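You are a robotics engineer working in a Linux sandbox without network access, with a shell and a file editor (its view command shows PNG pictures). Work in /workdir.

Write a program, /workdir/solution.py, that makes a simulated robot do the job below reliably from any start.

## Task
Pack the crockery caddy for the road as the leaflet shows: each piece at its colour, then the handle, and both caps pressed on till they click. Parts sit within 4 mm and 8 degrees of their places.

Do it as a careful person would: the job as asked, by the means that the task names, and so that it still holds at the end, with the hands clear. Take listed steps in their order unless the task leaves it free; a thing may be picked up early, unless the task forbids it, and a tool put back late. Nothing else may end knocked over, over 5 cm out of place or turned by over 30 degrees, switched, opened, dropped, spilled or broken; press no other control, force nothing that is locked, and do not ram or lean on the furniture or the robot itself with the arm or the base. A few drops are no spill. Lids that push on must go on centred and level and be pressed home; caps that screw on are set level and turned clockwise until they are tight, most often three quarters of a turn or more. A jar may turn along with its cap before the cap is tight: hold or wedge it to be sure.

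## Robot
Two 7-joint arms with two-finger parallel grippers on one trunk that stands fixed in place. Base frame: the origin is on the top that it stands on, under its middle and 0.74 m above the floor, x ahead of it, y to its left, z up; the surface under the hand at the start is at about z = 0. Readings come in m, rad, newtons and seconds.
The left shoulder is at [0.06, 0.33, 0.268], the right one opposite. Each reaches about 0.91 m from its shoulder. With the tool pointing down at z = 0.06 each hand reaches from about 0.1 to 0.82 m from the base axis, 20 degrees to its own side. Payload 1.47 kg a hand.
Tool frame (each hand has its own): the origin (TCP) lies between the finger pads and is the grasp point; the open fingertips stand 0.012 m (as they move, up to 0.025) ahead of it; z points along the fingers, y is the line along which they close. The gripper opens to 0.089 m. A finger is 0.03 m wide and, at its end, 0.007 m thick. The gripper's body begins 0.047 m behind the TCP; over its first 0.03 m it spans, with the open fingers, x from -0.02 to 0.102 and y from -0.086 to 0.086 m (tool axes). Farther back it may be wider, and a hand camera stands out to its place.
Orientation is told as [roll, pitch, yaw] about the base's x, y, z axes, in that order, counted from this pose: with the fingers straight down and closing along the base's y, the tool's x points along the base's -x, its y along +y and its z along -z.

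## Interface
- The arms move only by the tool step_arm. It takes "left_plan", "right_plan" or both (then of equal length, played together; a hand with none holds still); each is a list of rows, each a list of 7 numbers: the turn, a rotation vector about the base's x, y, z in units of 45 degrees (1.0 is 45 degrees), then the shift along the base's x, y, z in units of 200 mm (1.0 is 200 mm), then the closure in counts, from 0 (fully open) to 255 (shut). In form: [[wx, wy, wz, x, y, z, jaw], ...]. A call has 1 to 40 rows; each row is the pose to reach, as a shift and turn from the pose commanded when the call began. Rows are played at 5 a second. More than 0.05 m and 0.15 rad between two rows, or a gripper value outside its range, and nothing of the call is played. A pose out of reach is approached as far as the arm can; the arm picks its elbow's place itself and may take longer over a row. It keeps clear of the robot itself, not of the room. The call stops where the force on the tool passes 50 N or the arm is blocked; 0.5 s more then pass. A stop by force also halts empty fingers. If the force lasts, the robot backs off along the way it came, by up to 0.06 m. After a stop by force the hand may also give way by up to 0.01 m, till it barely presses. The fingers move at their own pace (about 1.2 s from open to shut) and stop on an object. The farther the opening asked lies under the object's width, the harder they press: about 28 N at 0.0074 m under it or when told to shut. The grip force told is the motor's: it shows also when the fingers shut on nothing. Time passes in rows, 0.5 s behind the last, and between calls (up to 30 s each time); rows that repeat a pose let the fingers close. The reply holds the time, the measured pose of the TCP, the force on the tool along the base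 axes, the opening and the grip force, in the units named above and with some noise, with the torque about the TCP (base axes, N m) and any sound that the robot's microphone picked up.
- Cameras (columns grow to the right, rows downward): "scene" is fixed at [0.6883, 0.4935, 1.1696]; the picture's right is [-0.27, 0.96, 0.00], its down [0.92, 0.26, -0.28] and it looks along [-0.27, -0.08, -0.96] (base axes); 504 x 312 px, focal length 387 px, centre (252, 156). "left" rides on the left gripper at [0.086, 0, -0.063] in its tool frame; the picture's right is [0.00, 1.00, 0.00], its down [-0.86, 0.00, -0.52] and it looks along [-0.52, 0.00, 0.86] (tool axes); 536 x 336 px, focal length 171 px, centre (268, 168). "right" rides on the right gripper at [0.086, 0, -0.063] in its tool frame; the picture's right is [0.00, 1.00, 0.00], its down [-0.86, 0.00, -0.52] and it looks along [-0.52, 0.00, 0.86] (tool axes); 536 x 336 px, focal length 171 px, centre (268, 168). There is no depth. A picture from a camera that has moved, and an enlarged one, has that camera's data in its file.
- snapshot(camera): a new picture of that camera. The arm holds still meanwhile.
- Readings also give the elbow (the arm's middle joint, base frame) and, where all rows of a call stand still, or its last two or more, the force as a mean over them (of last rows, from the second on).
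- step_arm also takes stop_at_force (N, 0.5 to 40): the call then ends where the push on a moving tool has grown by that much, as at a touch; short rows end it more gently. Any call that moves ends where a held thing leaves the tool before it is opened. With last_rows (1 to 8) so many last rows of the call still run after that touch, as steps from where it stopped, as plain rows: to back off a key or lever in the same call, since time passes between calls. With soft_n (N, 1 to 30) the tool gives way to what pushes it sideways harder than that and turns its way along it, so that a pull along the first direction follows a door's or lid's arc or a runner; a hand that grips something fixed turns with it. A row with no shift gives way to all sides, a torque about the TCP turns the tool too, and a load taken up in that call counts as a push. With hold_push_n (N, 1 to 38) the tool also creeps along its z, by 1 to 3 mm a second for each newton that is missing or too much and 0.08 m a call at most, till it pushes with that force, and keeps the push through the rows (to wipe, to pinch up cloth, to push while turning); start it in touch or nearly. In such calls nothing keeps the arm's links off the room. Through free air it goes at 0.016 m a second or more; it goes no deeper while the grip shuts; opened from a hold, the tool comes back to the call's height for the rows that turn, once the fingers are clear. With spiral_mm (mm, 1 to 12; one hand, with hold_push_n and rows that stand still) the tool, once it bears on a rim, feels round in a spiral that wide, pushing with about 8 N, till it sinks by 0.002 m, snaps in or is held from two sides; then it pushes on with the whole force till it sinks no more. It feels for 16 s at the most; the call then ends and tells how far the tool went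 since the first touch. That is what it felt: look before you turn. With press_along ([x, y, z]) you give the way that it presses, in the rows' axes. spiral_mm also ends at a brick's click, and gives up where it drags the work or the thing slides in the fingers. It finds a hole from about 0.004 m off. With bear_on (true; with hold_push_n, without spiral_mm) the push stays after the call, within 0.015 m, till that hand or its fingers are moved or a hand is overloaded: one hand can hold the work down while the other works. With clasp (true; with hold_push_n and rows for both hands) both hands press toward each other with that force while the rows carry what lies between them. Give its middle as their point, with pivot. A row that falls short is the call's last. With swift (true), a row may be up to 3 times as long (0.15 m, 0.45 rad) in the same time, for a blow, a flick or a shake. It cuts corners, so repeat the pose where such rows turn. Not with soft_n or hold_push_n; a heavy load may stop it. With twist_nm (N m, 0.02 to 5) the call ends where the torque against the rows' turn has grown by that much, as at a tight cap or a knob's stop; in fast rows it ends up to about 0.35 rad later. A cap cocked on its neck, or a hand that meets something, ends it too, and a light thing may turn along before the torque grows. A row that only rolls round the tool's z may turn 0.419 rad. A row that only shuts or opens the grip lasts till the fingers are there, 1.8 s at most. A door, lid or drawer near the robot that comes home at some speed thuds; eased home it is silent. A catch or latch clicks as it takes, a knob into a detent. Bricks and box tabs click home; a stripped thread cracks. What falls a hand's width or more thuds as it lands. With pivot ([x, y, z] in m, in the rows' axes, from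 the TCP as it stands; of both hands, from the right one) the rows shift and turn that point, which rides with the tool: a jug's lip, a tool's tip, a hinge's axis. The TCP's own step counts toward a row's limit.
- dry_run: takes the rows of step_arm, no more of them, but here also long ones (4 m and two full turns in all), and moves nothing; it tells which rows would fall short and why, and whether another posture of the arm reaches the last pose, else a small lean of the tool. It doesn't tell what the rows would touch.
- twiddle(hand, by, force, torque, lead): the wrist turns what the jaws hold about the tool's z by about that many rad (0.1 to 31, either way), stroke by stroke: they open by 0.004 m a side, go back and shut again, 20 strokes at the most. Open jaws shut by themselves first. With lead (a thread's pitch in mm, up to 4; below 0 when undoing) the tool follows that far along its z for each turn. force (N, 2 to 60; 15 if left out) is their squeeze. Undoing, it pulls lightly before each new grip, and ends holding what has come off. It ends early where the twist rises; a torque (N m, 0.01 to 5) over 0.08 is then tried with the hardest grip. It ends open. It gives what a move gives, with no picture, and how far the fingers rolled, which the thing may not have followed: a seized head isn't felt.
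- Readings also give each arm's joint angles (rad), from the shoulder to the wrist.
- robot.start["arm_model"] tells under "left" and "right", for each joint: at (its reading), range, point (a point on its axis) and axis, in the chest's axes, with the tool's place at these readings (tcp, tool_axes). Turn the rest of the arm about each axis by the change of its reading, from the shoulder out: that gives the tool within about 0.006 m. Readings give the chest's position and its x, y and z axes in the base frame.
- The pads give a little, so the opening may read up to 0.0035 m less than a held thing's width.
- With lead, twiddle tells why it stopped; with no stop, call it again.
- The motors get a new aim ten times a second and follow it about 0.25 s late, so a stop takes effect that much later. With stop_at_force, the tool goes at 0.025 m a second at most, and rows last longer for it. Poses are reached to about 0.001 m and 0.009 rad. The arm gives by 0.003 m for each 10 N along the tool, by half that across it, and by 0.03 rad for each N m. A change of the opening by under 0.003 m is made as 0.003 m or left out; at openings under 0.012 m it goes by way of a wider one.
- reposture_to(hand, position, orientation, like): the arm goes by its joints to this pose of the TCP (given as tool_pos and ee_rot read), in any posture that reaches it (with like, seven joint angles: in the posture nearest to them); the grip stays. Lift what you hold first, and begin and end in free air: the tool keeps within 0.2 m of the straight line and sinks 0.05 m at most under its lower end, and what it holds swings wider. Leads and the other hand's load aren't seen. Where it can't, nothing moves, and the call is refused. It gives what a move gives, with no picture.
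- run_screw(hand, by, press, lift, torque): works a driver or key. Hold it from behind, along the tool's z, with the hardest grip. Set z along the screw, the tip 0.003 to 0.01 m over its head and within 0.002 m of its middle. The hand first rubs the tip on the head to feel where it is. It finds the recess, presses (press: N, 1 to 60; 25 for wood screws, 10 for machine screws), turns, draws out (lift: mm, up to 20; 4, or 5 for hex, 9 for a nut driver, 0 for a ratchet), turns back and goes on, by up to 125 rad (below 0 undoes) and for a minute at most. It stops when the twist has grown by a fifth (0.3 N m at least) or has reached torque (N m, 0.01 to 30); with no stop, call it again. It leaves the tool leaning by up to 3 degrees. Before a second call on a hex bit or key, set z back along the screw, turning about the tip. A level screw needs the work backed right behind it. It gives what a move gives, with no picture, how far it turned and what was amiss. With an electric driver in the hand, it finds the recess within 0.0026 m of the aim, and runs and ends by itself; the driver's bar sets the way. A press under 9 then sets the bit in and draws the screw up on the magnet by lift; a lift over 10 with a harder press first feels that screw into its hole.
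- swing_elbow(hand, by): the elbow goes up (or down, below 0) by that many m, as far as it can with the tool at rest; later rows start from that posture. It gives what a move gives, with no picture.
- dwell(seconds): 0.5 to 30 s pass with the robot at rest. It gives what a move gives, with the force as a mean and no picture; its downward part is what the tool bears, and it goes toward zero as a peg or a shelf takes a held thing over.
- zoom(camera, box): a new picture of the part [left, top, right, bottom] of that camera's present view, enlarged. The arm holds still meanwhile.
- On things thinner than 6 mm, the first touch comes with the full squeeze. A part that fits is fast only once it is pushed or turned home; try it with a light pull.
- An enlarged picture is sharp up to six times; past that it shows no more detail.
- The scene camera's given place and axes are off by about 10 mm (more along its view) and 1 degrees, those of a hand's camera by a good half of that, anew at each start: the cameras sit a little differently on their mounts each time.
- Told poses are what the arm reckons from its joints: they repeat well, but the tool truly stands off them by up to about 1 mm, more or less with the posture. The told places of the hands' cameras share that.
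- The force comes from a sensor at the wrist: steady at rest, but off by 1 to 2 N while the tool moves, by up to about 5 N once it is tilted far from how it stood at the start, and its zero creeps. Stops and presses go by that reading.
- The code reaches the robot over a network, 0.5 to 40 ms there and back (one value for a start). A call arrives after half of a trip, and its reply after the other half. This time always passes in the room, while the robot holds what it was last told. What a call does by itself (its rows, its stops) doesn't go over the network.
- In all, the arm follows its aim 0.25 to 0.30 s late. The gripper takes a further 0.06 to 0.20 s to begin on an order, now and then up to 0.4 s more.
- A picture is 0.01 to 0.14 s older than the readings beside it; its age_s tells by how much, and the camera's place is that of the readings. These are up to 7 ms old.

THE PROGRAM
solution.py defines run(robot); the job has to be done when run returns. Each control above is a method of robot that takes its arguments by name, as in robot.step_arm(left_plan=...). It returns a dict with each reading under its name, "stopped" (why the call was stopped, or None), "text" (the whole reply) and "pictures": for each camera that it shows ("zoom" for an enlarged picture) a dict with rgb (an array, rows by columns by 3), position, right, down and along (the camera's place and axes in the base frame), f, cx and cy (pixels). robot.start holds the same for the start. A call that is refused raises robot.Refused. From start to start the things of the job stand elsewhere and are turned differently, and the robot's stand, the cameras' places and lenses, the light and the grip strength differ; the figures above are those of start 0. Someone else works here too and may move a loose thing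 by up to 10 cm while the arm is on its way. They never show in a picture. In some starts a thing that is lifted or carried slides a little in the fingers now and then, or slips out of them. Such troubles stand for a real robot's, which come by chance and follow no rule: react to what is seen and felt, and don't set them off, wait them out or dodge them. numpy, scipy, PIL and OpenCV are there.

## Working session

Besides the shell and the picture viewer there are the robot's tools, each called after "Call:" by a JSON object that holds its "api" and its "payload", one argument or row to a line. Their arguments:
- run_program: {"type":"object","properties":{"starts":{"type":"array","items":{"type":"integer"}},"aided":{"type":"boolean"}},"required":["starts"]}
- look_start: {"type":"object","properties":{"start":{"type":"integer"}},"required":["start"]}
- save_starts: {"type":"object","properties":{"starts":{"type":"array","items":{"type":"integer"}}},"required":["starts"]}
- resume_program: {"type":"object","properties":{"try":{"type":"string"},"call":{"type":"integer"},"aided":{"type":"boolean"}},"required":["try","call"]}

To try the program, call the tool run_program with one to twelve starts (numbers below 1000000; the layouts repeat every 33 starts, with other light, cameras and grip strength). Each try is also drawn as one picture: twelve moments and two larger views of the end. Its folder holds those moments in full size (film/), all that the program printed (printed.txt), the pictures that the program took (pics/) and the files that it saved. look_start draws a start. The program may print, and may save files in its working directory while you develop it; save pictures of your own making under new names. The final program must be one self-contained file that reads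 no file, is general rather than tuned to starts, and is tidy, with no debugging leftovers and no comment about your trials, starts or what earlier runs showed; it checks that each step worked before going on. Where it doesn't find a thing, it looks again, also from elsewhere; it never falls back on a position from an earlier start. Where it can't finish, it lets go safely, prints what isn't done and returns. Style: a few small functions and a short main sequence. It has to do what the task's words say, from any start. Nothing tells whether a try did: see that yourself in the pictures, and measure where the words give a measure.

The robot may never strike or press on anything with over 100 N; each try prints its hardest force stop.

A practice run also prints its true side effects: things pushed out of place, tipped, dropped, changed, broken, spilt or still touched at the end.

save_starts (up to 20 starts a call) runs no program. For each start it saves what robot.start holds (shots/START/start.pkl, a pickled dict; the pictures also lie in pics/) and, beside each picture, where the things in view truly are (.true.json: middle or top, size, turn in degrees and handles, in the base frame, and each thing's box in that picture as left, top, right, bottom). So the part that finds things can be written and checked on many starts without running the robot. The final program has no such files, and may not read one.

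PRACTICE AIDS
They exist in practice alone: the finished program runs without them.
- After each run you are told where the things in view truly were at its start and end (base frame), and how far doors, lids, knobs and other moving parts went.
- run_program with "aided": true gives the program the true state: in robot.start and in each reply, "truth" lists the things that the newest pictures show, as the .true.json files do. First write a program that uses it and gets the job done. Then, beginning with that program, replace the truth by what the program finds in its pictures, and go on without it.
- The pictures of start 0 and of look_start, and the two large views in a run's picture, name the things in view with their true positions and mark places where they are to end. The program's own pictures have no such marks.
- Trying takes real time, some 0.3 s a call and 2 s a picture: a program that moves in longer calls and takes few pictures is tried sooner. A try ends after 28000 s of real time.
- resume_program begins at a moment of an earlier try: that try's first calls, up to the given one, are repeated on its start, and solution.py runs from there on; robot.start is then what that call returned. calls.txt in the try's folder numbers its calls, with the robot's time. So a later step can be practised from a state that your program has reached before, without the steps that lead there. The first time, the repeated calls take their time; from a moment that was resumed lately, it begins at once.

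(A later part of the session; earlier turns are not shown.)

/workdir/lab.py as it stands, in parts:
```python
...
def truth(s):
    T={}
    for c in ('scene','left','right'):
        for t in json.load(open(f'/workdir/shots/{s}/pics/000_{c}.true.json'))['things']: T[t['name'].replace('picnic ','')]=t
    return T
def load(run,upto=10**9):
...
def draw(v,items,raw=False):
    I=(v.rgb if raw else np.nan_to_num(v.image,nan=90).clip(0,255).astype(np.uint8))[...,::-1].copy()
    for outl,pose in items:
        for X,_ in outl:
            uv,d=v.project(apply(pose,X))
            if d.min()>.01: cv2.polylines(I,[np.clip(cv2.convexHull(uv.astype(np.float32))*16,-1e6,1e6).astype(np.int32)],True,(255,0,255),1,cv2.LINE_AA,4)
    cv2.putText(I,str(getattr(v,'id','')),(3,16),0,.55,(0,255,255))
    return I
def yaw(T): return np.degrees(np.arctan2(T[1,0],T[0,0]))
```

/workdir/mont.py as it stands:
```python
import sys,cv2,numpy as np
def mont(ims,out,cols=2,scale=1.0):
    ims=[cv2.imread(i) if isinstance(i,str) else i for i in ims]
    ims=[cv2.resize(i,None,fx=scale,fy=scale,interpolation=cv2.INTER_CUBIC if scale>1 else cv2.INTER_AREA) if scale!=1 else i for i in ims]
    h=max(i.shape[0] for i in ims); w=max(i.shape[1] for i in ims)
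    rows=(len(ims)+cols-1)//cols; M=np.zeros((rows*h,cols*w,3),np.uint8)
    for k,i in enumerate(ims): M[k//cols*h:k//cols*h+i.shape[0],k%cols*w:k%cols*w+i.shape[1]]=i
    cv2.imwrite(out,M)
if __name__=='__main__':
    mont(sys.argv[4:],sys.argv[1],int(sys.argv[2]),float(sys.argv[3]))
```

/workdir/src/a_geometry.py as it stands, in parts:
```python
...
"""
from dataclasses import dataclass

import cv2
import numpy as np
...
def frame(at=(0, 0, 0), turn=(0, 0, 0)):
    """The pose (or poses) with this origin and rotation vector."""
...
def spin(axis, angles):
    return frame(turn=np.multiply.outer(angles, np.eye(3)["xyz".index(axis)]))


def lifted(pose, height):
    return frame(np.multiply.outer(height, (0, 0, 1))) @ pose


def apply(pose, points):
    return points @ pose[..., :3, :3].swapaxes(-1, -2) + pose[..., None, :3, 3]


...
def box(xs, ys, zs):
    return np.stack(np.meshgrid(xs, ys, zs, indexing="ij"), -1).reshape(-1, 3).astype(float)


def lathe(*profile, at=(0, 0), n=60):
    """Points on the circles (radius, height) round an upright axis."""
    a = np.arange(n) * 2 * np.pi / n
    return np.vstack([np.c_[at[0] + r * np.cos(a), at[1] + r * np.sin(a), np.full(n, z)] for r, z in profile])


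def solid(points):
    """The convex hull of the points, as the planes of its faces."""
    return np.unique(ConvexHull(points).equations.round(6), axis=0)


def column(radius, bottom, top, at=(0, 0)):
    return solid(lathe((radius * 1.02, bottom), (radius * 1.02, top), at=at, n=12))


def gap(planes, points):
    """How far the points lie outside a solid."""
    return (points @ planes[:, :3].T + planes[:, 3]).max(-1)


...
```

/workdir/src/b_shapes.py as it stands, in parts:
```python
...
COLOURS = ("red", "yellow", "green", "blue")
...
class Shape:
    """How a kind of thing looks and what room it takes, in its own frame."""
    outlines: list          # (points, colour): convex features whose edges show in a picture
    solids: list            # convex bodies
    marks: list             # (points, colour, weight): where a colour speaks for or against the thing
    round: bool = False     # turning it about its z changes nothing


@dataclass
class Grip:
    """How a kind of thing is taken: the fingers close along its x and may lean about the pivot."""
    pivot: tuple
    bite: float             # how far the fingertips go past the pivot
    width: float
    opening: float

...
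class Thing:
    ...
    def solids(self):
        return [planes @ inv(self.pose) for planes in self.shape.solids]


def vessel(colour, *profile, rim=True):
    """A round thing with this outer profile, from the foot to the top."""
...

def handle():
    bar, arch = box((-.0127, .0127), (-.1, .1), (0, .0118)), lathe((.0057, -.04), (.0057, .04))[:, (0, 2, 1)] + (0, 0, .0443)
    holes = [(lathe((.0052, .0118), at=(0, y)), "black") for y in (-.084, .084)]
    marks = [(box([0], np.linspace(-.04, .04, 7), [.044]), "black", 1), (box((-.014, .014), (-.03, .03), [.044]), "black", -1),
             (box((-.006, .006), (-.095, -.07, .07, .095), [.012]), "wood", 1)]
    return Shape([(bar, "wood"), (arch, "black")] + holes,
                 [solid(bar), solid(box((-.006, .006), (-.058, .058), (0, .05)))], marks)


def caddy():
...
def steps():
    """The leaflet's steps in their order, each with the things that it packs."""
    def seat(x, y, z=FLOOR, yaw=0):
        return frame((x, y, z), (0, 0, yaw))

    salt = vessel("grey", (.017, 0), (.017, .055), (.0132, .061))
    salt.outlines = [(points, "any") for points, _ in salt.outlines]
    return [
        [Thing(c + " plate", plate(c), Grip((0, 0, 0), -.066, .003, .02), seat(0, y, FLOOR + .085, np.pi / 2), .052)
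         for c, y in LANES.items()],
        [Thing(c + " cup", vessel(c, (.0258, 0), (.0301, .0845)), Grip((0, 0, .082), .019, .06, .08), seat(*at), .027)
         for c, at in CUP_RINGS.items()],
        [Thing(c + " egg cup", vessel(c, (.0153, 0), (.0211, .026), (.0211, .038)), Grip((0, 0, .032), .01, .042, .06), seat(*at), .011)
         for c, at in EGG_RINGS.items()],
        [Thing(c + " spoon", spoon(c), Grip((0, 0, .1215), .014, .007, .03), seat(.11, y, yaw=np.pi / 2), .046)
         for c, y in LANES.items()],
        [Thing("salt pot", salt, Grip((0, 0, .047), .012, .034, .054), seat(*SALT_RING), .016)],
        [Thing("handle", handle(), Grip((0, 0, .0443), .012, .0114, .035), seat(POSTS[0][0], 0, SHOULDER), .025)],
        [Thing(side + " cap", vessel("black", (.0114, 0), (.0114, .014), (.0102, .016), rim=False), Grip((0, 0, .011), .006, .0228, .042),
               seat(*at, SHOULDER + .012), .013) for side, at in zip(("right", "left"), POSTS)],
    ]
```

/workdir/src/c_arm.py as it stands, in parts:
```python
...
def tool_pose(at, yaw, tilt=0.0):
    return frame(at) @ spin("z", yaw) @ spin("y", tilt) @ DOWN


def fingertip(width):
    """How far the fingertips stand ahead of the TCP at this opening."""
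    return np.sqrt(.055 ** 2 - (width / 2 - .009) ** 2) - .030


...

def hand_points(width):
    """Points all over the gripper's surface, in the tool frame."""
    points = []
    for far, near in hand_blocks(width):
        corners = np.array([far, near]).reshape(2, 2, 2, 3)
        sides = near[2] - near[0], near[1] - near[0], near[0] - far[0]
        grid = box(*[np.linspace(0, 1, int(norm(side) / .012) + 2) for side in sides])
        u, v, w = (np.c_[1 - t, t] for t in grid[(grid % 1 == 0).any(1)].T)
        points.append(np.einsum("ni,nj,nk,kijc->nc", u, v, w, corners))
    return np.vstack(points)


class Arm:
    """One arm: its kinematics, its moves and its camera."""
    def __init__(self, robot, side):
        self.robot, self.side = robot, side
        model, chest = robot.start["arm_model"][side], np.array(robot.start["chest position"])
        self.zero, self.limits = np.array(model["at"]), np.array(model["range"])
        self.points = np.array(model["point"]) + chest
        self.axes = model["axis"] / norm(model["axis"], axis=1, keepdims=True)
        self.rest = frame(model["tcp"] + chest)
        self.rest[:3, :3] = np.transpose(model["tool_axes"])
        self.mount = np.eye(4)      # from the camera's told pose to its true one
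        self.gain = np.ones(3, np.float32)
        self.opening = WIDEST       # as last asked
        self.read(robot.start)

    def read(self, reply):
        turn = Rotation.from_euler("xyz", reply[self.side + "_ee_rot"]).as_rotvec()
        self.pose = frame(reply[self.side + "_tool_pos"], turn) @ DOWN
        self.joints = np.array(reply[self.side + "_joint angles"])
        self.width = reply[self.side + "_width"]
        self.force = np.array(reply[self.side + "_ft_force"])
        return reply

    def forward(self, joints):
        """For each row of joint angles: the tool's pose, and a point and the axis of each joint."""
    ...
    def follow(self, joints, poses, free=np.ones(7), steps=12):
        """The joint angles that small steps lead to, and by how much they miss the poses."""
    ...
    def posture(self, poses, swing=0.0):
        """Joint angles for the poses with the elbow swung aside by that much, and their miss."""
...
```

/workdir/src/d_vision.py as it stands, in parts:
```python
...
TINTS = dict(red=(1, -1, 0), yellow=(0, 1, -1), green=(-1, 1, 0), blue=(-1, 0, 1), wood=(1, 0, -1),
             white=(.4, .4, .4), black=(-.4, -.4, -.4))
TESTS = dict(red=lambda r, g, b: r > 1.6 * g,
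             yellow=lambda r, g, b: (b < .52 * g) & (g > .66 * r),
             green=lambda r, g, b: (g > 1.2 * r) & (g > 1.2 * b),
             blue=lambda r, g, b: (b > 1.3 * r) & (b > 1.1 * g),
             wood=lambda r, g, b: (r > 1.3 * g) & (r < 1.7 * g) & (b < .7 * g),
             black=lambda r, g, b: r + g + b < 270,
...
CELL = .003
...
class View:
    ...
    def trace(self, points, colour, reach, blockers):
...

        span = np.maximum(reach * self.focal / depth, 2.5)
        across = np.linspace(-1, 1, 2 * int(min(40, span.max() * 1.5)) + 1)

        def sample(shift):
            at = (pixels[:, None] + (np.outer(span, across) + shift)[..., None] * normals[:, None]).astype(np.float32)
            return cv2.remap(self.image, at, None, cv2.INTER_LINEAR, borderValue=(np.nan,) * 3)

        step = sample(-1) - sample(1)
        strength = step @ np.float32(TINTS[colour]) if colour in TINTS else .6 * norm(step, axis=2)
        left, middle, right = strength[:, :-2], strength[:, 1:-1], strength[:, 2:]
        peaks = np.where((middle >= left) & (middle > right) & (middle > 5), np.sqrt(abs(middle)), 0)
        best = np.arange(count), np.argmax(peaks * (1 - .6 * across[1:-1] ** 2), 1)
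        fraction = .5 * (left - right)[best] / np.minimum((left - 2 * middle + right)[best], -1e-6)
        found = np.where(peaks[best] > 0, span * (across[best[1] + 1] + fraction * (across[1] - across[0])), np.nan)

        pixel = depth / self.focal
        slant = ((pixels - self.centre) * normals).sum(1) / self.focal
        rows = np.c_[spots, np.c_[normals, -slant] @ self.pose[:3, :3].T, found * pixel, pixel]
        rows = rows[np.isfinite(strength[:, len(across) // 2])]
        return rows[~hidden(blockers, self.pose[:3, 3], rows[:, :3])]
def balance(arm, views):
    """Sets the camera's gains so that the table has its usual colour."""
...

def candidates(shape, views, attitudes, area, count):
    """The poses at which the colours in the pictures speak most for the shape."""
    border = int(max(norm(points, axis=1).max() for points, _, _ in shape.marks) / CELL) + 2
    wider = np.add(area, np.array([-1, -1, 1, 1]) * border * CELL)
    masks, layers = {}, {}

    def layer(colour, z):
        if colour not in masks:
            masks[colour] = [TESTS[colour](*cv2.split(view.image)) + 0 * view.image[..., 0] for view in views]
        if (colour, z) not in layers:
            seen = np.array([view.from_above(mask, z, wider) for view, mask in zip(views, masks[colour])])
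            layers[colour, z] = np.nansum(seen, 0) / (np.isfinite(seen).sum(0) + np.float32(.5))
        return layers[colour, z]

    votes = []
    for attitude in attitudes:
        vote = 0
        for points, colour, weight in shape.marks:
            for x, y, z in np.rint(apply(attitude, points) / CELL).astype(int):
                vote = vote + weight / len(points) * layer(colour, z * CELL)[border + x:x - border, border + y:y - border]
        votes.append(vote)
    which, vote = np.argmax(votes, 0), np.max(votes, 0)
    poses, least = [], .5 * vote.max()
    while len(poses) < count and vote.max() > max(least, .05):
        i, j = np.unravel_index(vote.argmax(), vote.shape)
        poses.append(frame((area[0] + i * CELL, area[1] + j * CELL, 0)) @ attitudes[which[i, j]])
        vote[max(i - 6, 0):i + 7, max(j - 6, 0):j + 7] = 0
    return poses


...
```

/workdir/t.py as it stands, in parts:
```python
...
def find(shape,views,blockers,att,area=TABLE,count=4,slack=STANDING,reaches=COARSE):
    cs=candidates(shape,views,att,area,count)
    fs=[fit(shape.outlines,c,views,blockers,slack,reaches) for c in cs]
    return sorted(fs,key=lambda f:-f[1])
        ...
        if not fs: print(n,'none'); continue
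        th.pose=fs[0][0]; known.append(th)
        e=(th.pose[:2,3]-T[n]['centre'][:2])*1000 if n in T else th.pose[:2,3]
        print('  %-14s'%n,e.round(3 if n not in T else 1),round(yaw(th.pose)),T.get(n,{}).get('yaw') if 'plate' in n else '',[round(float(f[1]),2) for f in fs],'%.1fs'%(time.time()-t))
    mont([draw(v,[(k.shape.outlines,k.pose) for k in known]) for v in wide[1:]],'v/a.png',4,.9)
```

View /workdir/v/a.png

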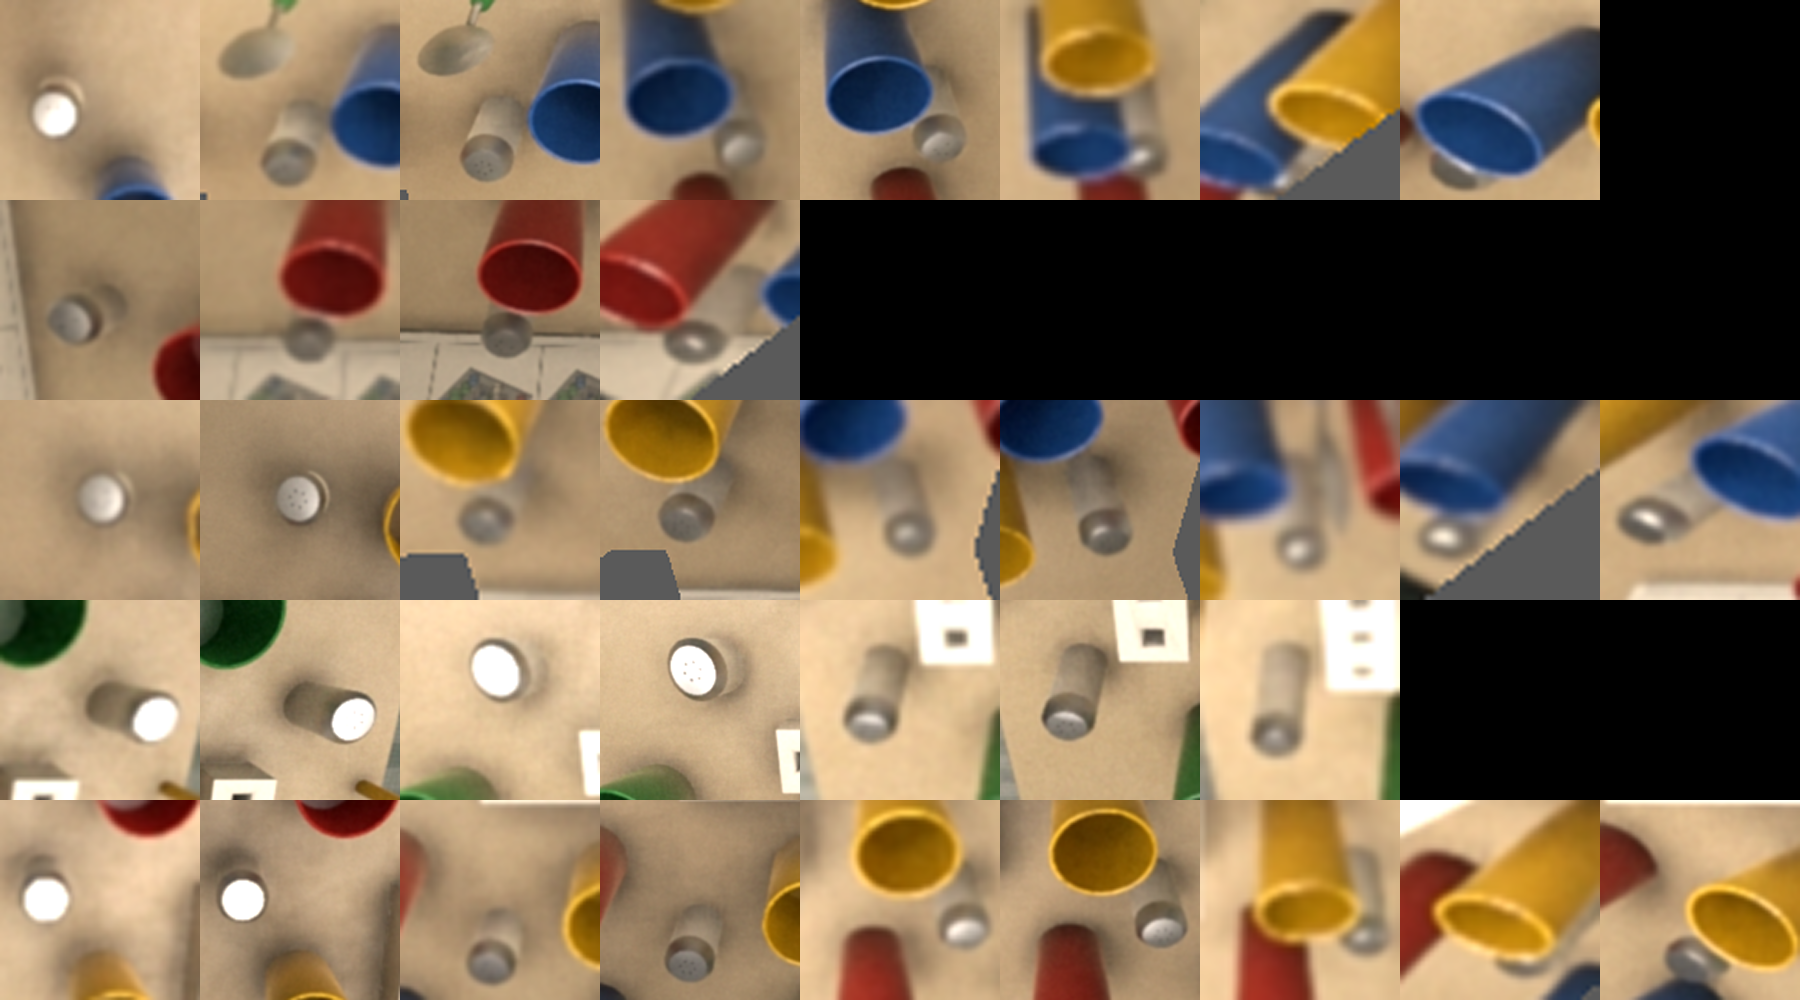

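```bash
cd /workdir && python3 - <<'E'
s=open('src/d_vision.py').read()
s=s.replace("""        step = sample(-1) - sample(1)
        strength = step @ np.float32(TINTS[colour]) if colour in TINTS else .6 * norm(step, axis=2)
        left, middle, right = strength[:, :-2], strength[:, 1:-1], strength[:, 2:]
        peaks = np.where((middle >= left) & (middle > right) & (middle > 5), np.sqrt(abs(middle)), 0)
""","""        inside = sample(-1)
        step = inside - sample(1)
        strength = step @ np.float32(TINTS[colour]) if colour in TINTS else .6 * norm(step, axis=2)
        left, middle, right = strength[:, :-2], strength[:, 1:-1], strength[:, 2:]
        peaks = np.where((middle >= left) & (middle > right) & (middle > 5), np.sqrt(abs(middle)), 0)
        if colour in COLOURS:
            peaks *= (TESTS[colour](*inside.T) | TESTS[colour](*sample(-3).T)).T[:, 1:-1]
""")
s=s.replace("""def candidates(shape, views, attitudes, area, count):
    \"\"\"The poses at which the colours in the pictures speak most for the shape.\"\"\"""","""def candidates(shape, views, attitudes, area, count, blockers=()):
    \"\"\"The free poses at which the colours in the pictures speak most for the shape.\"\"\"""")
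s=s.replace("""    poses, least = [], .5 * vote.max()
    while len(poses) < count and vote.max() > max(least, .05):
        i, j = np.unravel_index(vote.argmax(), vote.shape)
        poses.append(frame((area[0] + i * CELL, area[1] + j * CELL, 0)) @ attitudes[which[i, j]])
""","""    poses = []
    while len(poses) < count and vote.max() > .1:
        i, j = np.unravel_index(vote.argmax(), vote.shape)
        pose = frame((area[0] + i * CELL, area[1] + j * CELL, 0)) @ attitudes[which[i, j]]
        if all(gap(planes, apply(pose, shape.middle)) > .003 for planes in blockers):
            poses.append(pose)
""")
open('src/d_vision.py','w').write(s)
s=open('src/b_shapes.py').read()
s=s.replace("""    round: bool = False     # turning it about its z changes nothing
""","""    round: bool = False     # turning it about its z changes nothing

    @property
    def points(self):
        return np.vstack([points for points, _ in self.outlines])

    @property
    def middle(self):
        return (self.points.min(0, keepdims=True) + self.points.max(0)) / 2
""")
s=s.replace("""    salt = vessel("grey", (.017, 0), (.017, .055), (.0132, .061))
    salt.outlines = [(points, "any") for points, _ in salt.outlines]
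""","")
s=s.replace('"salt pot", salt,','"salt pot", salt_pot(),')
s=s.replace("""def handle():""","""def salt_pot():
    lid = (.0171, .048), (.0171, .055), (.0132, .061)
    outlines = [(lathe(*profile), "any") for profile in (lid, lid[2:], ((.017, 0), lid[0]))]
    marks = [(lathe((.007, .061), n=6), "grey", 1), (lathe((.03, .061), (.03, 0), n=8), "grey", -1)]
    return Shape(outlines, [column(.017, 0, .062)], marks, round=True)


def handle():""")
open('src/b_shapes.py','w').write(s)
s=open('t.py').read().replace("att,area,count)","att,area,count,blockers)")
s=s.replace("        print('  %-14s'%n,","        if n not in T or np.abs(e).max()>1.5 or fs[0][1]<.4: print('  %-14s'%n,")
s=s.replace("[round(float(f[1]),2) for f in fs]","[round(float(f[1]),2) for f in fs if f is fs[0] or norm(f[0][:2,3]-fs[0][0][:2,3])>.005]")
open('t.py','w').write(s)
E
python3 t.py 0 1 3 4 5 7 9 11
```

```text
start 0 [0.2686 0.3001] 0.6
  leaflet        [0.108 0.74 ] 8  [0.54, 0.52, 0.29] 0.8s
  stand          [0.429 0.611] 0  [0.73, 0.53, 0.51, 0.42] 0.5s
  red plate      [-0.1 -1.5] 97 97.0 [0.44, 0.11, 0.01] 0.5s
  blue plate     [ 0.3 -3.3] 97 97.0 [0.43, 0.3, 0.07] 0.6s
  green spoon    [-0.1  0.7] -1  [0.4, 0.18, 0.15, 0.12] 0.4s
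  blue spoon     [-0.2  0.5] -1  [0.27, 0.15, 0.11, 0.08] 0.5s
  salt pot       [0.258 0.728] -6  [0.63, 0.2, 0.18, 0.16] 0.7s
  handle         [0.498 0.31 ] 171  [0.59, 0.37, 0.36, 0.29] 1.4s
  right cap      [0.537 0.525] 6  [0.71, 0.7, 0.2, 0.0] 0.3s
start 1 [0.2686 0.2997] 0.68
  leaflet        [0.131 0.709] 0  [0.53, 0.4] 0.8s
  stand          [0.43  0.611] 0  [0.78, 0.57, 0.54, 0.47] 0.5s
  red plate      [ 1.5 -1.2] 101 100.0 [0.47, 0.05] 0.5s
  yellow plate   [ 1.5 -1.5] 101 100.0 [0.47, 0.29] 0.5s
  salt pot       [0.25  0.825] 8  [0.6, 0.22, 0.18, 0.18] 0.7s
  handle         [0.517 0.3  ] 179  [0.62, 0.41, 0.4, 0.39] 1.3s
  right cap      [0.414 0.501] -5  [0.75, 0.71, 0.2, 0.15] 0.3s
start 3 [0.2677 0.2999] 0.68
  leaflet        [0.083 0.75 ] 2  [0.51, 0.31] 0.8s
  stand          [0.429 0.61 ] 0  [0.83, 0.58, 0.57, 0.48] 0.5s
  yellow plate   [-0.1 -1.9] 99 99.0 [0.47, 0.34] 0.5s
  red cup        [-1.7 -0.6] 12  [0.47, 0.08] 0.4s
  green cup      [-1.9 -0.4] 8  [0.46, 0.06] 0.4s
  salt pot       [0.486 0.725] -1  [0.65, 0.25, 0.17, 0.15] 0.7s
  handle         [0.527 0.276] 173  [0.6, 0.38, 0.37, 0.37] 1.4s
  right cap      [0.414 0.501] -2  [0.77, 0.71, 0.34, 0.19] 0.3s
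start 4 [0.23   0.2884] 0.61
  leaflet        [0.052 0.75 ] -3  [0.58, 0.36, 0.35] 0.8s
  stand          [0.38 0.61] 0  [0.73, 0.5, 0.49, 0.36] 0.5s
  red plate      [-0.5 -2.7] 81 81.0 [0.37, 0.02] 0.5s
  yellow plate   [-0.9 -2.8] 80 81.0 [0.4, 0.25] 0.5s
  green plate    [-1.4 -4.6] 82 81.0 [0.41, 0.02] 0.5s
  yellow cup     [0.2 0.6] -6  [0.37, 0.19, 0.19, 0.06] 0.5s
  red spoon      [ 0.4 -1.5] 0  [0.47, 0.16, 0.14, 0.08] 0.4s
  blue spoon     [0.1 0.5] 0  [0.28, 0.15, 0.09, 0.06] 0.4s
  salt pot       [0.115 0.718] -1  [0.58, 0.2, 0.18, 0.17] 0.6s
  handle         [0.472 0.313] 1  [0.54, 0.35, 0.35, 0.26] 1.3s
  right cap      [0.464 0.538] 0  [0.7, 0.67, 0.32, 0.26] 0.3s
start 5 [0.2682 0.2992] 0.61
  leaflet        [0.116 0.625] 0  [0.42, 0.32, 0.29] 0.8s
  stand          [0.43  0.611] -180  [0.77, 0.57, 0.55, 0.45] 0.5s
  yellow plate   [ 1.8 -1. ] 109 108.0 [0.41, 0.26, 0.25] 0.5s
  green plate    [-0.8 -2. ] 109 108.0 [0.41, 0.1] 0.5s
  blue plate     [ 1.6 -0.8] 108 108.0 [0.51, 0.0, 0.0, 0.0] 0.4s
  salt pot       [0.494 0.684] 8  [0.67, 0.25, 0.17, 0.17] 0.7s
  handle         [0.493 0.393] -174  [0.59, 0.38, 0.33, 0.25] 1.3s
  right cap      [0.51  0.555] 2  [0.76, 0.75, 0.22, 0.21] 0.4s
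start 7 [0.268  0.2502] 0.63
  leaflet        [0.069 0.631] 1  [0.49, 0.39] 0.8s
  stand          [0.431 0.56 ] -180  [0.76, 0.53, 0.52, 0.42] 0.5s
  red plate      [ 0.3 -1.3] 76 76.0 [0.37, 0.22, 0.07] 0.5s
  yellow plate   [1.7 2.7] 76 76.0 [0.41, 0.28] 0.5s
  green plate    [-0.6 -1.8] 76 76.0 [0.4, 0.1, 0.07] 0.5s
  blue plate     [0.1 1.9] 76 76.0 [0.51, 0.01, 0.0] 0.4s
  green spoon    [ 1.2 -0.7] 6  [0.4, 0.18, 0.15, 0.12] 0.4s
  blue spoon     [ 1.  -0.5] -1  [0.39, 0.11, 0.1, 0.04] 0.4s
  salt pot       [0.413 0.806] -3  [0.58, 0.17, 0.14, 0.14] 0.8s
  handle         [0.511 0.165] 164  [0.54, 0.34, 0.33, 0.33] 1.3s
  right cap      [0.522 0.429] -3  [0.64, 0.64, 0.18, 0.13] 0.3s
start 9 [0.2693 0.2996] 0.66
  leaflet        [0.108 0.656] 10  [0.56, 0.41, 0.3] 0.9s
  stand          [0.429 0.611] -180  [0.74, 0.52, 0.52, 0.42] 0.5s
  yellow plate   [-0.6 -1.7] 77 77.0 [0.47, 0.18] 0.5s
  green cup      [ 0.9 -0. ] -17  [0.39, 0.04] 0.6s
  yellow spoon   [ 0.7 -1.3] 1  [0.37, 0.19, 0.16, 0.13] 0.4s
  green spoon    [-0.4  1.1] -2  [0.26, 0.17, 0.17, 0.11] 0.4s
  salt pot       [0.296 0.686] 13  [0.55, 0.2, 0.17, 0.07] 0.6s
  handle         [0.504 0.316] 166  [0.52, 0.33, 0.33, 0.26] 1.3s
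  right cap      [0.514 0.466] -1  [0.65, 0.65, 0.23, 0.17] 0.3s
start 11 [0.268  0.3013] 0.59
  leaflet        [0.124 0.708] 1  [0.46, 0.29, 0.25] 0.8s
  stand          [0.43  0.611] -180  [0.75, 0.52, 0.51, 0.41] 0.5s
  green cup      [0.123 0.44 ] -16  [0.42, 0.06] 0.6s
  red egg cup    [1.  1.6] 4  [0.59, 0.24, 0.01] 0.6s
  green egg cup  [-0.3  3.6] -11  [0.41, 0.1, 0.05] 0.6s
  red spoon      [1.7 1.1] 5  [0.42, 0.11, 0.1, 0.1] 0.4s
  green spoon    [0.8 0.4] -5  [0.32, 0.2, 0.12, 0.09] 0.5s
  salt pot       [0.7 1.9] -1  [0.53, 0.29, 0.2, 0.17] 0.7s
  handle         [0.517 0.339] 4  [0.59, 0.38, 0.37, 0.36] 1.3s
  right cap      [0.497 0.615] 2  [0.61, 0.61, 0.14, 0.0] 0.4s
```

```bash
cd /workdir && python3 - <<'E'
s=open('src/d_vision.py').read()
s=s.replace("""        if colour in COLOURS:
            peaks *= (TESTS[colour](*inside.T) | TESTS[colour](*sample(-3).T)).T[:, 1:-1]
""","""        for other in COLOURS:
            if colour in COLOURS and colour != other:
                peaks[TESTS[other](*cv2.split(inside[:, 1:-1]))] = 0
""")
open('src/d_vision.py','w').write(s)
E
python3 t.py 0 1 3 4 5 7 9 11 | grep -v -e stand -e handle -e cap -e leaflet
```

```text
start 0 [0.2686 0.3001] 0.71
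  salt pot       [0.258 0.728] -9  [0.62, 0.19, 0.17, 0.14] 0.7s
start 1 [0.2686 0.2997] 0.76
  yellow plate   [ 1.7 -1.2] 101 100.0 [0.5, 0.19, 0.17] 0.5s
  green spoon    [ 0.7 -0.6] 0  [0.21, 0.18, 0.15, 0.13] 0.4s
  salt pot       [0.25  0.825] 6  [0.59, 0.22, 0.19, 0.16] 0.7s
start 3 [0.2677 0.2999] 0.78
  yellow plate   [ 0.  -1.8] 99 99.0 [0.49, 0.17] 0.6s
  red cup        [-1.7 -0.5] -1  [0.48, 0.1] 0.5s
  green cup      [-1.9 -0.3] 3  [0.42, 0.05] 0.5s
  green spoon    [-0.3  0.3] 0  [0.24, 0.19, 0.12, 0.07] 0.4s
  salt pot       [0.486 0.725] 3  [0.66, 0.21, 0.18, 0.14] 0.7s
start 4 [0.23   0.2884] 0.72
  yellow plate   [-1.  -2.8] 80 81.0 [0.41, 0.17] 0.5s
  green plate    [-0.8 -1.5] 81 81.0 [0.36, 0.13, 0.03] 0.5s
  salt pot       [0.115 0.718] -3  [0.57, 0.19, 0.17, 0.13] 0.6s
start 5 [0.2682 0.2992] 0.73
  green plate    [-0.6 -0.3] 108 108.0 [0.36, 0.05] 0.6s
  green spoon    [-0.1 -0.2] 0  [0.34, 0.21, 0.16, 0.11] 0.5s
  salt pot       [0.494 0.684] -3  [0.68, 0.24, 0.17, 0.17] 0.8s
start 7 [0.268  0.2502] 0.71
  red plate      [ 0.4 -1.1] 76 76.0 [0.4, 0.1, 0.07] 0.5s
  green plate    [-0.2 -0.3] 76 76.0 [0.38, 0.11, 0.06] 0.6s
  salt pot       [0.413 0.806] 3  [0.58, 0.15, 0.15, 0.14] 0.9s
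start 9 [0.2694 0.2997] 0.75
  yellow plate   [-0.3  4.1] 74 77.0 [0.47, 0.47, 0.47, 0.18] 0.5s
  green plate    [1.  0.2] 77 77.0 [0.4, 0.15, 0.07] 0.6s
  green cup      [ 0.9 -0.1] -9  [0.38, 0.04] 0.6s
  salt pot       [0.296 0.686] -4  [0.56, 0.2, 0.17, 0.09] 0.7s
start 11 [0.268  0.3013] 0.68
  green plate    [-0.2  0.8] 69 69.0 [0.36, 0.19, 0.08, 0.05] 0.6s
  green cup      [0.123 0.441] 5  [0.43, 0.06] 0.6s
  blue cup       [0.4 1.7] 3  [0.51, 0.06] 0.6s
  red egg cup    [1.  1.5] -5  [0.59, 0.23, 0.01] 0.6s
  green egg cup  [-0.4  3.6] -3  [0.37, 0.1, 0.07] 0.6s
  red spoon      [1.7 0.9] -2  [0.51, 0.13, 0.11, 0.11] 0.4s
  salt pot       [0.6 1.9] -2  [0.52, 0.3, 0.21, 0.17] 0.7s
```

```bash
cd /workdir && sed -i 's/yellow=lambda r, g, b: (b < .52 \* g) \& (g > .66 \* r),/yellow=lambda r, g, b: (b < .52 * g) \& (g > .66 * r) \& (g < r),/' src/d_vision.py && python3 t.py 0 1 3 4 5 7 9 11 | grep -v -e stand -e handle -e cap -e leaflet -e salt
```

```text
start 0 [0.2686 0.3001] 0.71
start 1 [0.2686 0.2997] 0.77
  yellow plate   [ 1.6 -1.3] 101 100.0 [0.5, 0.2, 0.1] 0.4s
  green cup      [-0.6  1.7] 4  [0.59, 0.09] 0.5s
start 3 [0.2677 0.2999] 0.78
  yellow plate   [-0.1 -1.8] 99 99.0 [0.49, 0.07] 0.5s
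  red cup        [-1.7 -0.5] 6  [0.47, 0.1] 0.4s
  green cup      [-2.  -0.3] 33  [0.5, 0.08] 0.4s
  blue cup       [-1.5 -0.7] -16  [0.58, 0.11] 0.5s
start 4 [0.23   0.2884] 0.73
  red plate      [-0.2 -1.7] 81 81.0 [0.4, 0.11, 0.09, 0.03] 0.5s
  yellow plate   [-1.  -2.7] 80 81.0 [0.41, 0.14] 0.4s
  green plate    [-1.  -3.3] 81 81.0 [0.47, 0.15, 0.05] 0.5s
start 5 [0.2682 0.2992] 0.73
  green plate    [-0.4 -1.7] 109 108.0 [0.45, 0.23, 0.1] 0.5s
start 7 [0.268  0.2502] 0.71
  red plate      [ 0.4 -1.1] 76 76.0 [0.4, 0.1, 0.07] 0.5s
start 9 [0.2694 0.2996] 0.76
  yellow plate   [-0.6 -1.6] 77 77.0 [0.48, 0.47, 0.18] 0.4s
start 11 [0.268  0.3013] 0.68
  red plate      [-1.5 -0.3] 68 69.0 [0.41, 0.28, 0.28] 0.4s
  green cup      [0.123 0.44 ] 23  [0.46, 0.07] 0.6s
  blue cup       [0.3 1.7] -10  [0.52, 0.06] 0.5s
  red egg cup    [1.  1.6] 0  [0.59, 0.24, 0.0] 0.5s
  green egg cup  [-0.3  3.6] 1  [0.43, 0.13, 0.07] 0.5s
  red spoon      [1.7 0.8] -8  [0.51, 0.13, 0.11, 0.11] 0.4s
```

```bash
cd /workdir && cat > t2.py <<'E'
from lab import *
ims=[]
for s in (4,0,9):
    L,A,V=load(f'runs/006_start{s}'); C=caddy()
    for a in A.values():
        vs=[v for v in V.values() if v.arm is a]; balance(a,vs)
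        c=candidates(C,[v for v in vs if v.focal<200],spin('z',np.arange(36)*np.pi/18),TABLE,1)[0]
        fit(C.outlines,c,vs,reaches=(.02,.015)+COARSE,arm=a)
    O=[(lathe((.045,0),(.045,.04)),0),(box((-.12,.035),(-.035,.035),(.04,.1)),0),(lathe((.02,.1),(.02,.3),at=(-.085,0)),0),(lathe((.065,0),(.05,.25),at=(.06,.33)),0),(box([-.17],(-.3,.5),(0,)),0)]
    ims+=[draw(V[i],[(O,np.eye(4))],True) for i in (10,20,30,66)]
mont(ims,'v/a.png',4,.9)
E
python3 t2.py
```

```text
(no output)
```

View /workdir/v/a.png

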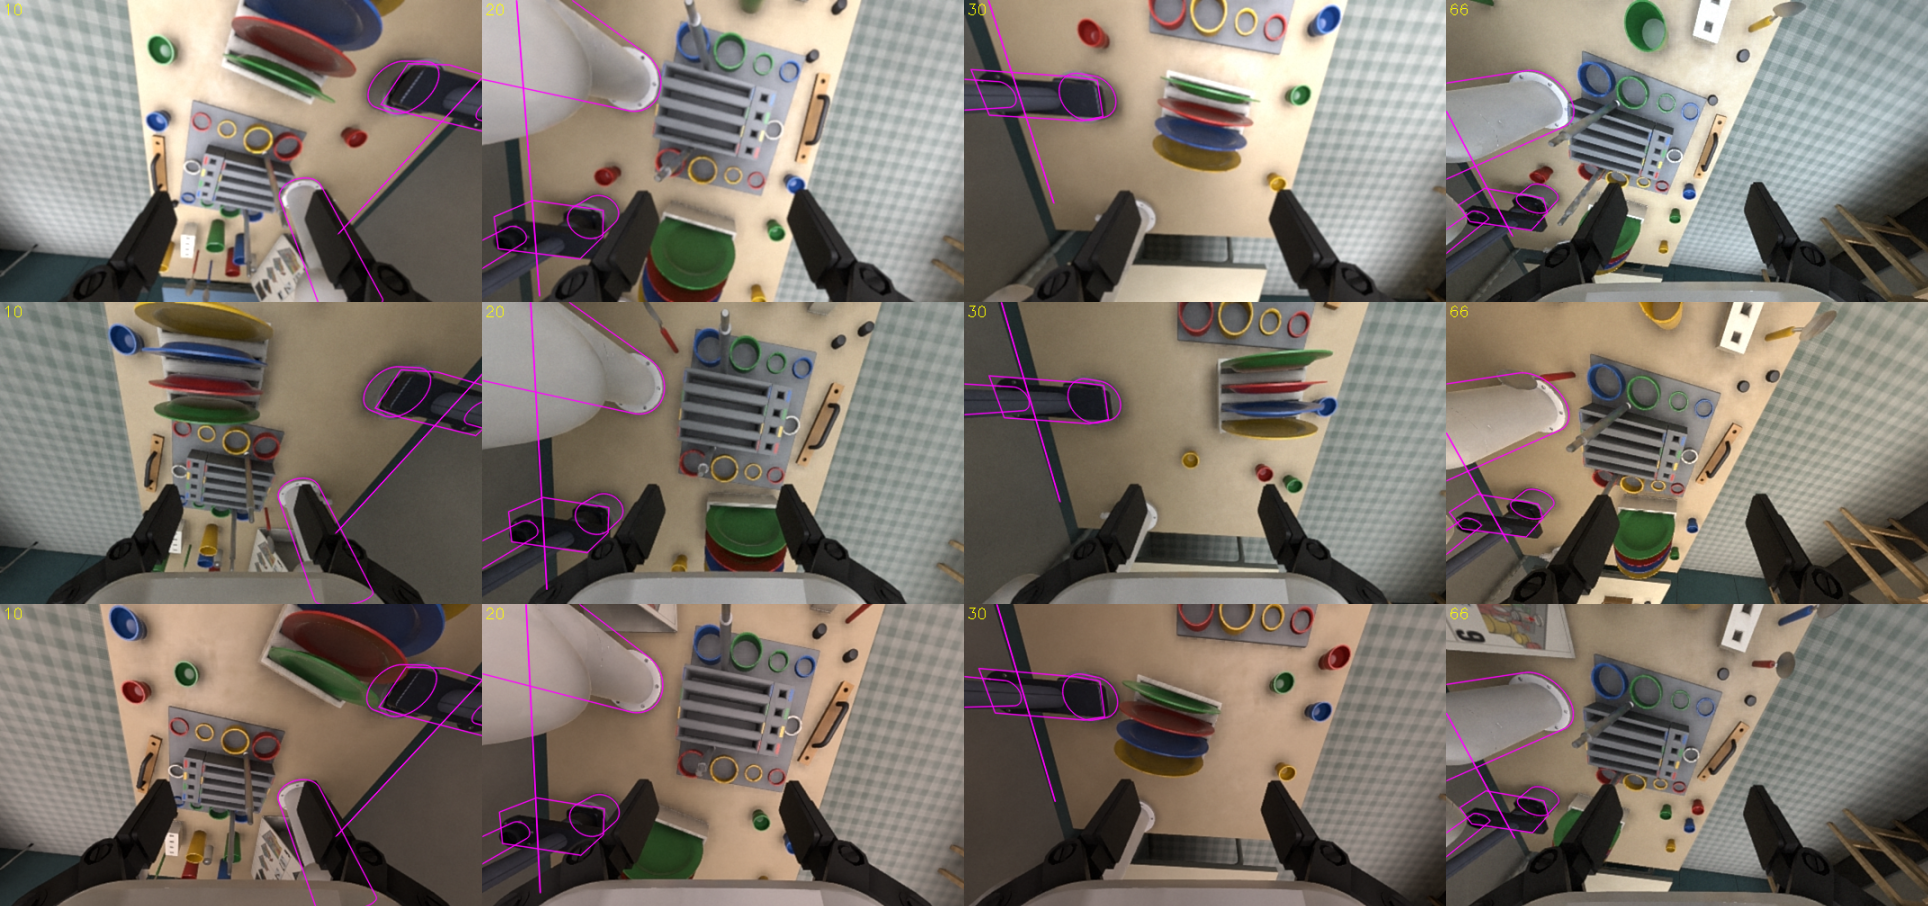

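```bash
cd /workdir && cat > src/e_plan.py <<'E'

# ---------------------------------------------------------------- planning

ROOM = [solid(box(*spans)) for spans in [((-1, 1), (-1.5, 1.5), (-1, 0)),           # the table
                                         ((-1, -.19), (-1.5, 1.5), (0, 2)),         # the wall behind it
                                         ((-.14, .042), (-.042, .042), (0, .11)),   # the robot's clamp
                                         ((-.08, -.01), (-.03, .03), (0, 2))]]      # and its pole
TILTS = np.arange(-5, 6) * .17
SWINGS = np.array([0, -.4, .4, -.8, .8, -1.2, 1.2])
TRAVEL = .23        # hand and load travel above this height


def crowding(solids, points, least, scale, radius=0.0):
    """For each set of points: a cost that grows as they near the solids, and is infinite too near."""
    cost = np.zeros(len(points))
    if len(points):
        centres = points.mean(1)
        spread = norm(points - centres[:, None], axis=2).max() + np.max(radius) + least + 5 * scale
        for planes in solids:
            near = (gap(planes, centres) < spread) & np.isfinite(cost)
            room = (gap(planes, points[near]) - radius).min(1) - least
            cost[near] += np.where(room > 0, np.exp(-abs(room) / scale), np.inf)
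    return cost


def link_cost(arm, joints, solids):
    """The cost of each posture: the links near solids or the arm's own foot, the joints near their ends."""
    tool, points, axes = arm.forward(joints)
    shoulder, upper, elbow, wrist, hand = points[:, (0, 2, 3, 4, 6)].swapaxes(0, 1)
    forearm = wrist - axes[:, 4] * ((wrist - elbow) * axes[:, 4]).sum(1, keepdims=True) * .65
    balls = np.stack([.7 * shoulder + .3 * upper, .4 * shoulder + .6 * upper, upper, elbow, forearm,
                      (forearm + wrist) / 2, wrist, hand, hand + .07 * tool[:, :3, 2]], 1)
    radii = np.array([.058, .058, .06, .068, .055, .05, .06, .052, .045])
    play = np.minimum(joints - arm.limits[:, 0], arm.limits[:, 1] - joints).min(1)
    return (3 * crowding(solids, balls, .008, .015, radii) + 3 * crowding([arm.foot], balls[:, 5:], .02, .02, radii[5:])
            + np.where(play > .1, 3 * np.exp(-abs(play) / .15), np.inf))


def above(thing, pose, tools):
    """The tool poses raised to where the hand and the thing in it can travel."""
    lowest = np.minimum(apply(tools, hand_points(thing.grip.width))[..., 2].min(-1), apply(pose, thing.shape.points)[:, 2].min())
    return lifted(tools, np.maximum(TRAVEL - lowest, .04))


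def grasps(thing):
    """Ways to hold the thing, as tool poses in its frame: by lean, then by turn."""
    grip = thing.grip
    yaws = np.pi / 2 + np.arange(0, 2, 1 / 12 if thing.shape.round else 1) * np.pi
    return tool_pose(grip.pivot, yaws[None], TILTS[:, None]) @ frame((0, 0, grip.bite - fingertip(grip.width)))


def approach_costs(arms, thing, pose, opening, solids):
    """For each arm: the cost of each grasp of the thing at this pose, and the posture to come down from."""
    tools = (pose @ grasps(thing)).reshape(-1, 4, 4)
    cost = np.where(tools[:, 2, 2] < -.5, 0, np.inf)
    for rise, width in [(0, opening), (.05, opening), (0, thing.grip.width)]:
        ok = np.isfinite(cost)
        points = apply(lifted(tools[ok], rise), hand_points(width))
        cost[ok] += crowding(solids + [arm.foot for arm in arms], points, .001, .006)
    ok = np.flatnonzero(np.isfinite(cost))
    for arm in arms:
        costs, postures = np.full(len(tools), np.inf), np.zeros((len(tools), 7))
        if len(ok) and norm(pose[:2, 3] - arm.points[0, :2]) < .8:
            low, swing = np.repeat(tools[ok], len(SWINGS), 0), np.tile(SWINGS, len(ok))
            high = above(thing, pose, low)
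            start, miss = arm.posture(high, swing)
            total, joints = np.where(miss < 1e-4, .6 * abs(swing), np.inf), start.copy()
            for part in np.linspace(0, 1, 4):
                go = np.isfinite(total)
                if go.any():
                    joints[go], miss = arm.follow(joints[go], (high + part * (low - high))[go], steps=4)
                    total[go] += np.where(miss < 1e-4, link_cost(arm, joints[go], solids) / 3, np.inf)
            best = total.reshape(len(ok), -1).argmin(1) + np.arange(len(ok)) * len(SWINGS)
            costs[ok], postures[ok] = cost[ok] + total[best], start[best]
        yield costs.reshape(len(TILTS), -1), postures.reshape(len(TILTS), -1, 7)


@dataclass
class Plan:
    cost: float
    arm: Arm
    grasp: np.ndarray       # the tool's pose in the thing's frame
    over_thing: np.ndarray  # the postures from which the hand comes down
    over_goal: np.ndarray
    goal: np.ndarray


def plan_move(arms, thing, goal, solids):
    """The best way to take the thing from where it is to the goal."""
    plans, ways = [], grasps(thing)
    takes = approach_costs(arms, thing, thing.pose, thing.grip.opening, solids)
    puts = approach_costs(arms, thing, goal, thing.grip.width + .008, solids)
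    for arm, (take, over_thing), (put, over_goal) in zip(arms, takes, puts):
        cost = take[:, :, None] + put[:, None] + 2 * TILTS[:, None, None] ** 2
        if not thing.shape.round:
            cost += np.where(np.eye(cost.shape[1]), 0, np.inf)
        tilt, i, j = np.unravel_index(cost.argmin(), cost.shape)
        plans.append(Plan(cost.min(), arm, ways[tilt, i], over_thing[tilt, i], over_goal[tilt, j],
                          goal @ ways[tilt, j] @ inv(ways[tilt, i])))
    return min(plans, key=lambda plan: plan.cost)

E
python3 - <<'E'
s=open('src/c_arm.py').read()
s=s.replace("        self.mount = np.eye(4) ","        self.foot = column(.062, 0, .34, self.points[0])\n        self.mount = np.eye(4) ")
s=s.replace("def hand_points(width):","@cache\ndef hand_points(width):")
open('src/c_arm.py','w').write(s)
s=open('src/a_geometry.py').read()
s=s.replace("from dataclasses import dataclass\n","from dataclasses import dataclass\nfrom functools import cache\n")
open('src/a_geometry.py','w').write(s)
s=open('t.py').read()
s=s.replace("    mont([draw","    pickle.dump({k.name:k.pose for k in known},open(f'v/world{s}.pkl','wb'))\n    mont([draw")
s=s.replace("th.pose=fs[0][0]; known.append(th)","th.pose=fs[0][0]; known.append(th)\n        if 'cap' in n: known.append(Thing('left cap',th.shape,pose=fs[1][0]))")
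open('t.py','w').write(s)
E
python3 t.py 0 1 3 4 5 7 9 11 >/dev/null
cat > t3.py <<'E'
from lab import *
for s in map(int,sys.argv[1:]):
    robot=types.SimpleNamespace(start=pickle.load(open(f'shots/{s}/start.pkl','rb'))); arms=[Arm(robot,'left'),Arm(robot,'right')]
    W=pickle.load(open(f'v/world{s}.pkl','rb')); T=truth(s); S=steps(); parts=[t for g in S for t in g]
    for t in parts:
        t.pose=W[t.name]
        if 'spoon' in t.name: t.pose=frame(t.pose[:3,3],(0,0,np.radians(T[t.name]['yaw'])))
    fixed=[Thing(n,f(),pose=W[n]) for n,f in(('caddy',caddy),('leaflet',leaflet),('stand',stand))]
    c=np.mean([t.pose[:3,3] for t in S[0]],0); fixed.append(Thing('rack',RACK,pose=frame((c[0],c[1],0),(0,0,np.radians(yaw(S[0][0].pose))))))
    print('start',s)
    for t in parts:
        t0=time.time(); goal=W['caddy']@t.seat
        p=plan_move(arms,t,goal,ROOM+[x for k in fixed+parts if k is not t for x in k.solids()])
        tl=np.degrees(np.arcsin(p.grasp[2,0])); 
        def ty(T): return round(np.degrees(np.arctan2(-T[0,1],T[1,1])))
        if s==0 or p.cost>6: print('  %-14s'%t.name,t.pose[:2,3].round(2),'%.1f'%p.cost,p.arm.side,'tilt %d'%-tl,'yaw',ty(t.pose@p.grasp),ty(p.goal@p.grasp),'j3',p.over_thing[2].round(1),p.over_goal[2].round(1),'%.1fs'%(time.time()-t0))
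        t.pose=goal
E
python3 t3.py 0 4
```

```text
start 0
  red plate      [0.36 0.05] inf left tilt 48 yaw -173 -180 j3 0.0 0.0 0.2s
  yellow plate   [ 0.37 -0.02] inf left tilt 48 yaw -173 -180 j3 0.0 0.0 0.2s
  green plate    [0.35 0.09] inf left tilt 48 yaw -173 -180 j3 -0.8 0.0 0.2s
  blue plate     [0.36 0.01] inf left tilt 48 yaw -173 -180 j3 0.0 0.0 0.2s
  red cup        [0.26 0.84] 3.8 left tilt 38 yaw 49 75 j3 0.0 0.0 1.0s
  yellow cup     [0.31 0.57] 4.8 left tilt 29 yaw 139 150 j3 0.0 0.0 1.0s
  green cup      [0.49 0.77] 4.4 left tilt 29 yaw -18 -120 j3 0.0 0.0 1.0s
  blue cup       [0.31 0.66] inf left tilt 48 yaw 103 90 j3 0.0 0.0 0.6s
  red egg cup    [ 0.41 -0.15] 2.2 right tilt 9 yaw 152 120 j3 0.0 0.0 2.2s
  yellow egg cup [ 0.22 -0.12] 5.2 right tilt 19 yaw -75 165 j3 0.0 0.0 1.5s
  green egg cup  [ 0.5  -0.18] 5.9 left tilt 29 yaw 37 -150 j3 0.0 0.0 1.4s
  blue egg cup   [0.51 0.03] 5.4 left tilt 9 yaw 180 -150 j3 -0.4 0.8 1.9s
  red spoon      [0.14 0.42] inf left tilt 48 yaw 142 -180 j3 0.0 -0.8 0.2s
  yellow spoon   [0.5  0.58] inf left tilt 48 yaw 75 -180 j3 0.0 0.0 0.1s
  green spoon    [0.38 0.71] inf left tilt 48 yaw -92 -180 j3 0.0 0.0 0.1s
  blue spoon     [0.5  0.64] inf left tilt 48 yaw -137 -180 j3 0.0 0.0 0.1s
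  salt pot       [0.26 0.73] 8.4 left tilt -48 yaw -169 -15 j3 0.0 -1.2 0.9s
  handle         [0.5  0.31] 7.8 left tilt 38 yaw -99 90 j3 0.0 -0.4 0.3s
  right cap      [0.54 0.52] 10.6 left tilt 9 yaw -127 90 j3 0.0 -0.4 0.8s
  left cap       [0.49 0.49] 13.6 left tilt 0 yaw 177 -90 j3 0.4 0.4 1.0s
start 4
  red plate      [ 0.25 -0.01] inf left tilt 48 yaw 171 176 j3 0.0 0.0 0.2s
  yellow plate   [ 0.24 -0.08] inf left tilt 48 yaw 170 176 j3 0.0 0.0 0.2s
  green plate    [0.26 0.02] inf left tilt 48 yaw 171 176 j3 -0.8 0.0 0.2s
  blue plate     [ 0.25 -0.04] inf left tilt 48 yaw 171 176 j3 -0.4 0.0 0.2s
  yellow cup     [0.46 0.69] 6.9 left tilt 29 yaw -86 146 j3 0.0 0.8 0.9s
  blue cup       [0.19 0.59] 8.6 left tilt 48 yaw -18 -49 j3 0.0 0.4 0.8s
  green egg cup  [0.45 0.03] 6.8 left tilt 29 yaw 95 -154 j3 -0.4 0.0 1.8s
  blue egg cup   [0.46 0.16] 6.5 left tilt 19 yaw 168 -154 j3 -1.2 0.8 2.4s
  yellow spoon   [0.46 0.58] inf left tilt 48 yaw -174 176 j3 0.0 0.0 0.1s
  green spoon    [0.   0.49] inf left tilt 48 yaw 84 176 j3 0.0 0.0 0.1s
  blue spoon     [0.28 0.8 ] inf left tilt 48 yaw 149 176 j3 0.0 0.0 0.1s
  salt pot       [0.12 0.72] 9.0 left tilt -48 yaw -35 -19 j3 0.0 -1.2 0.8s
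  right cap      [0.46 0.54] 9.1 left tilt 0 yaw -178 86 j3 0.0 -0.4 0.8s
  left cap       [0.44 0.44] inf left tilt 48 yaw 86 86 j3 0.0 0.0 0.8s
```

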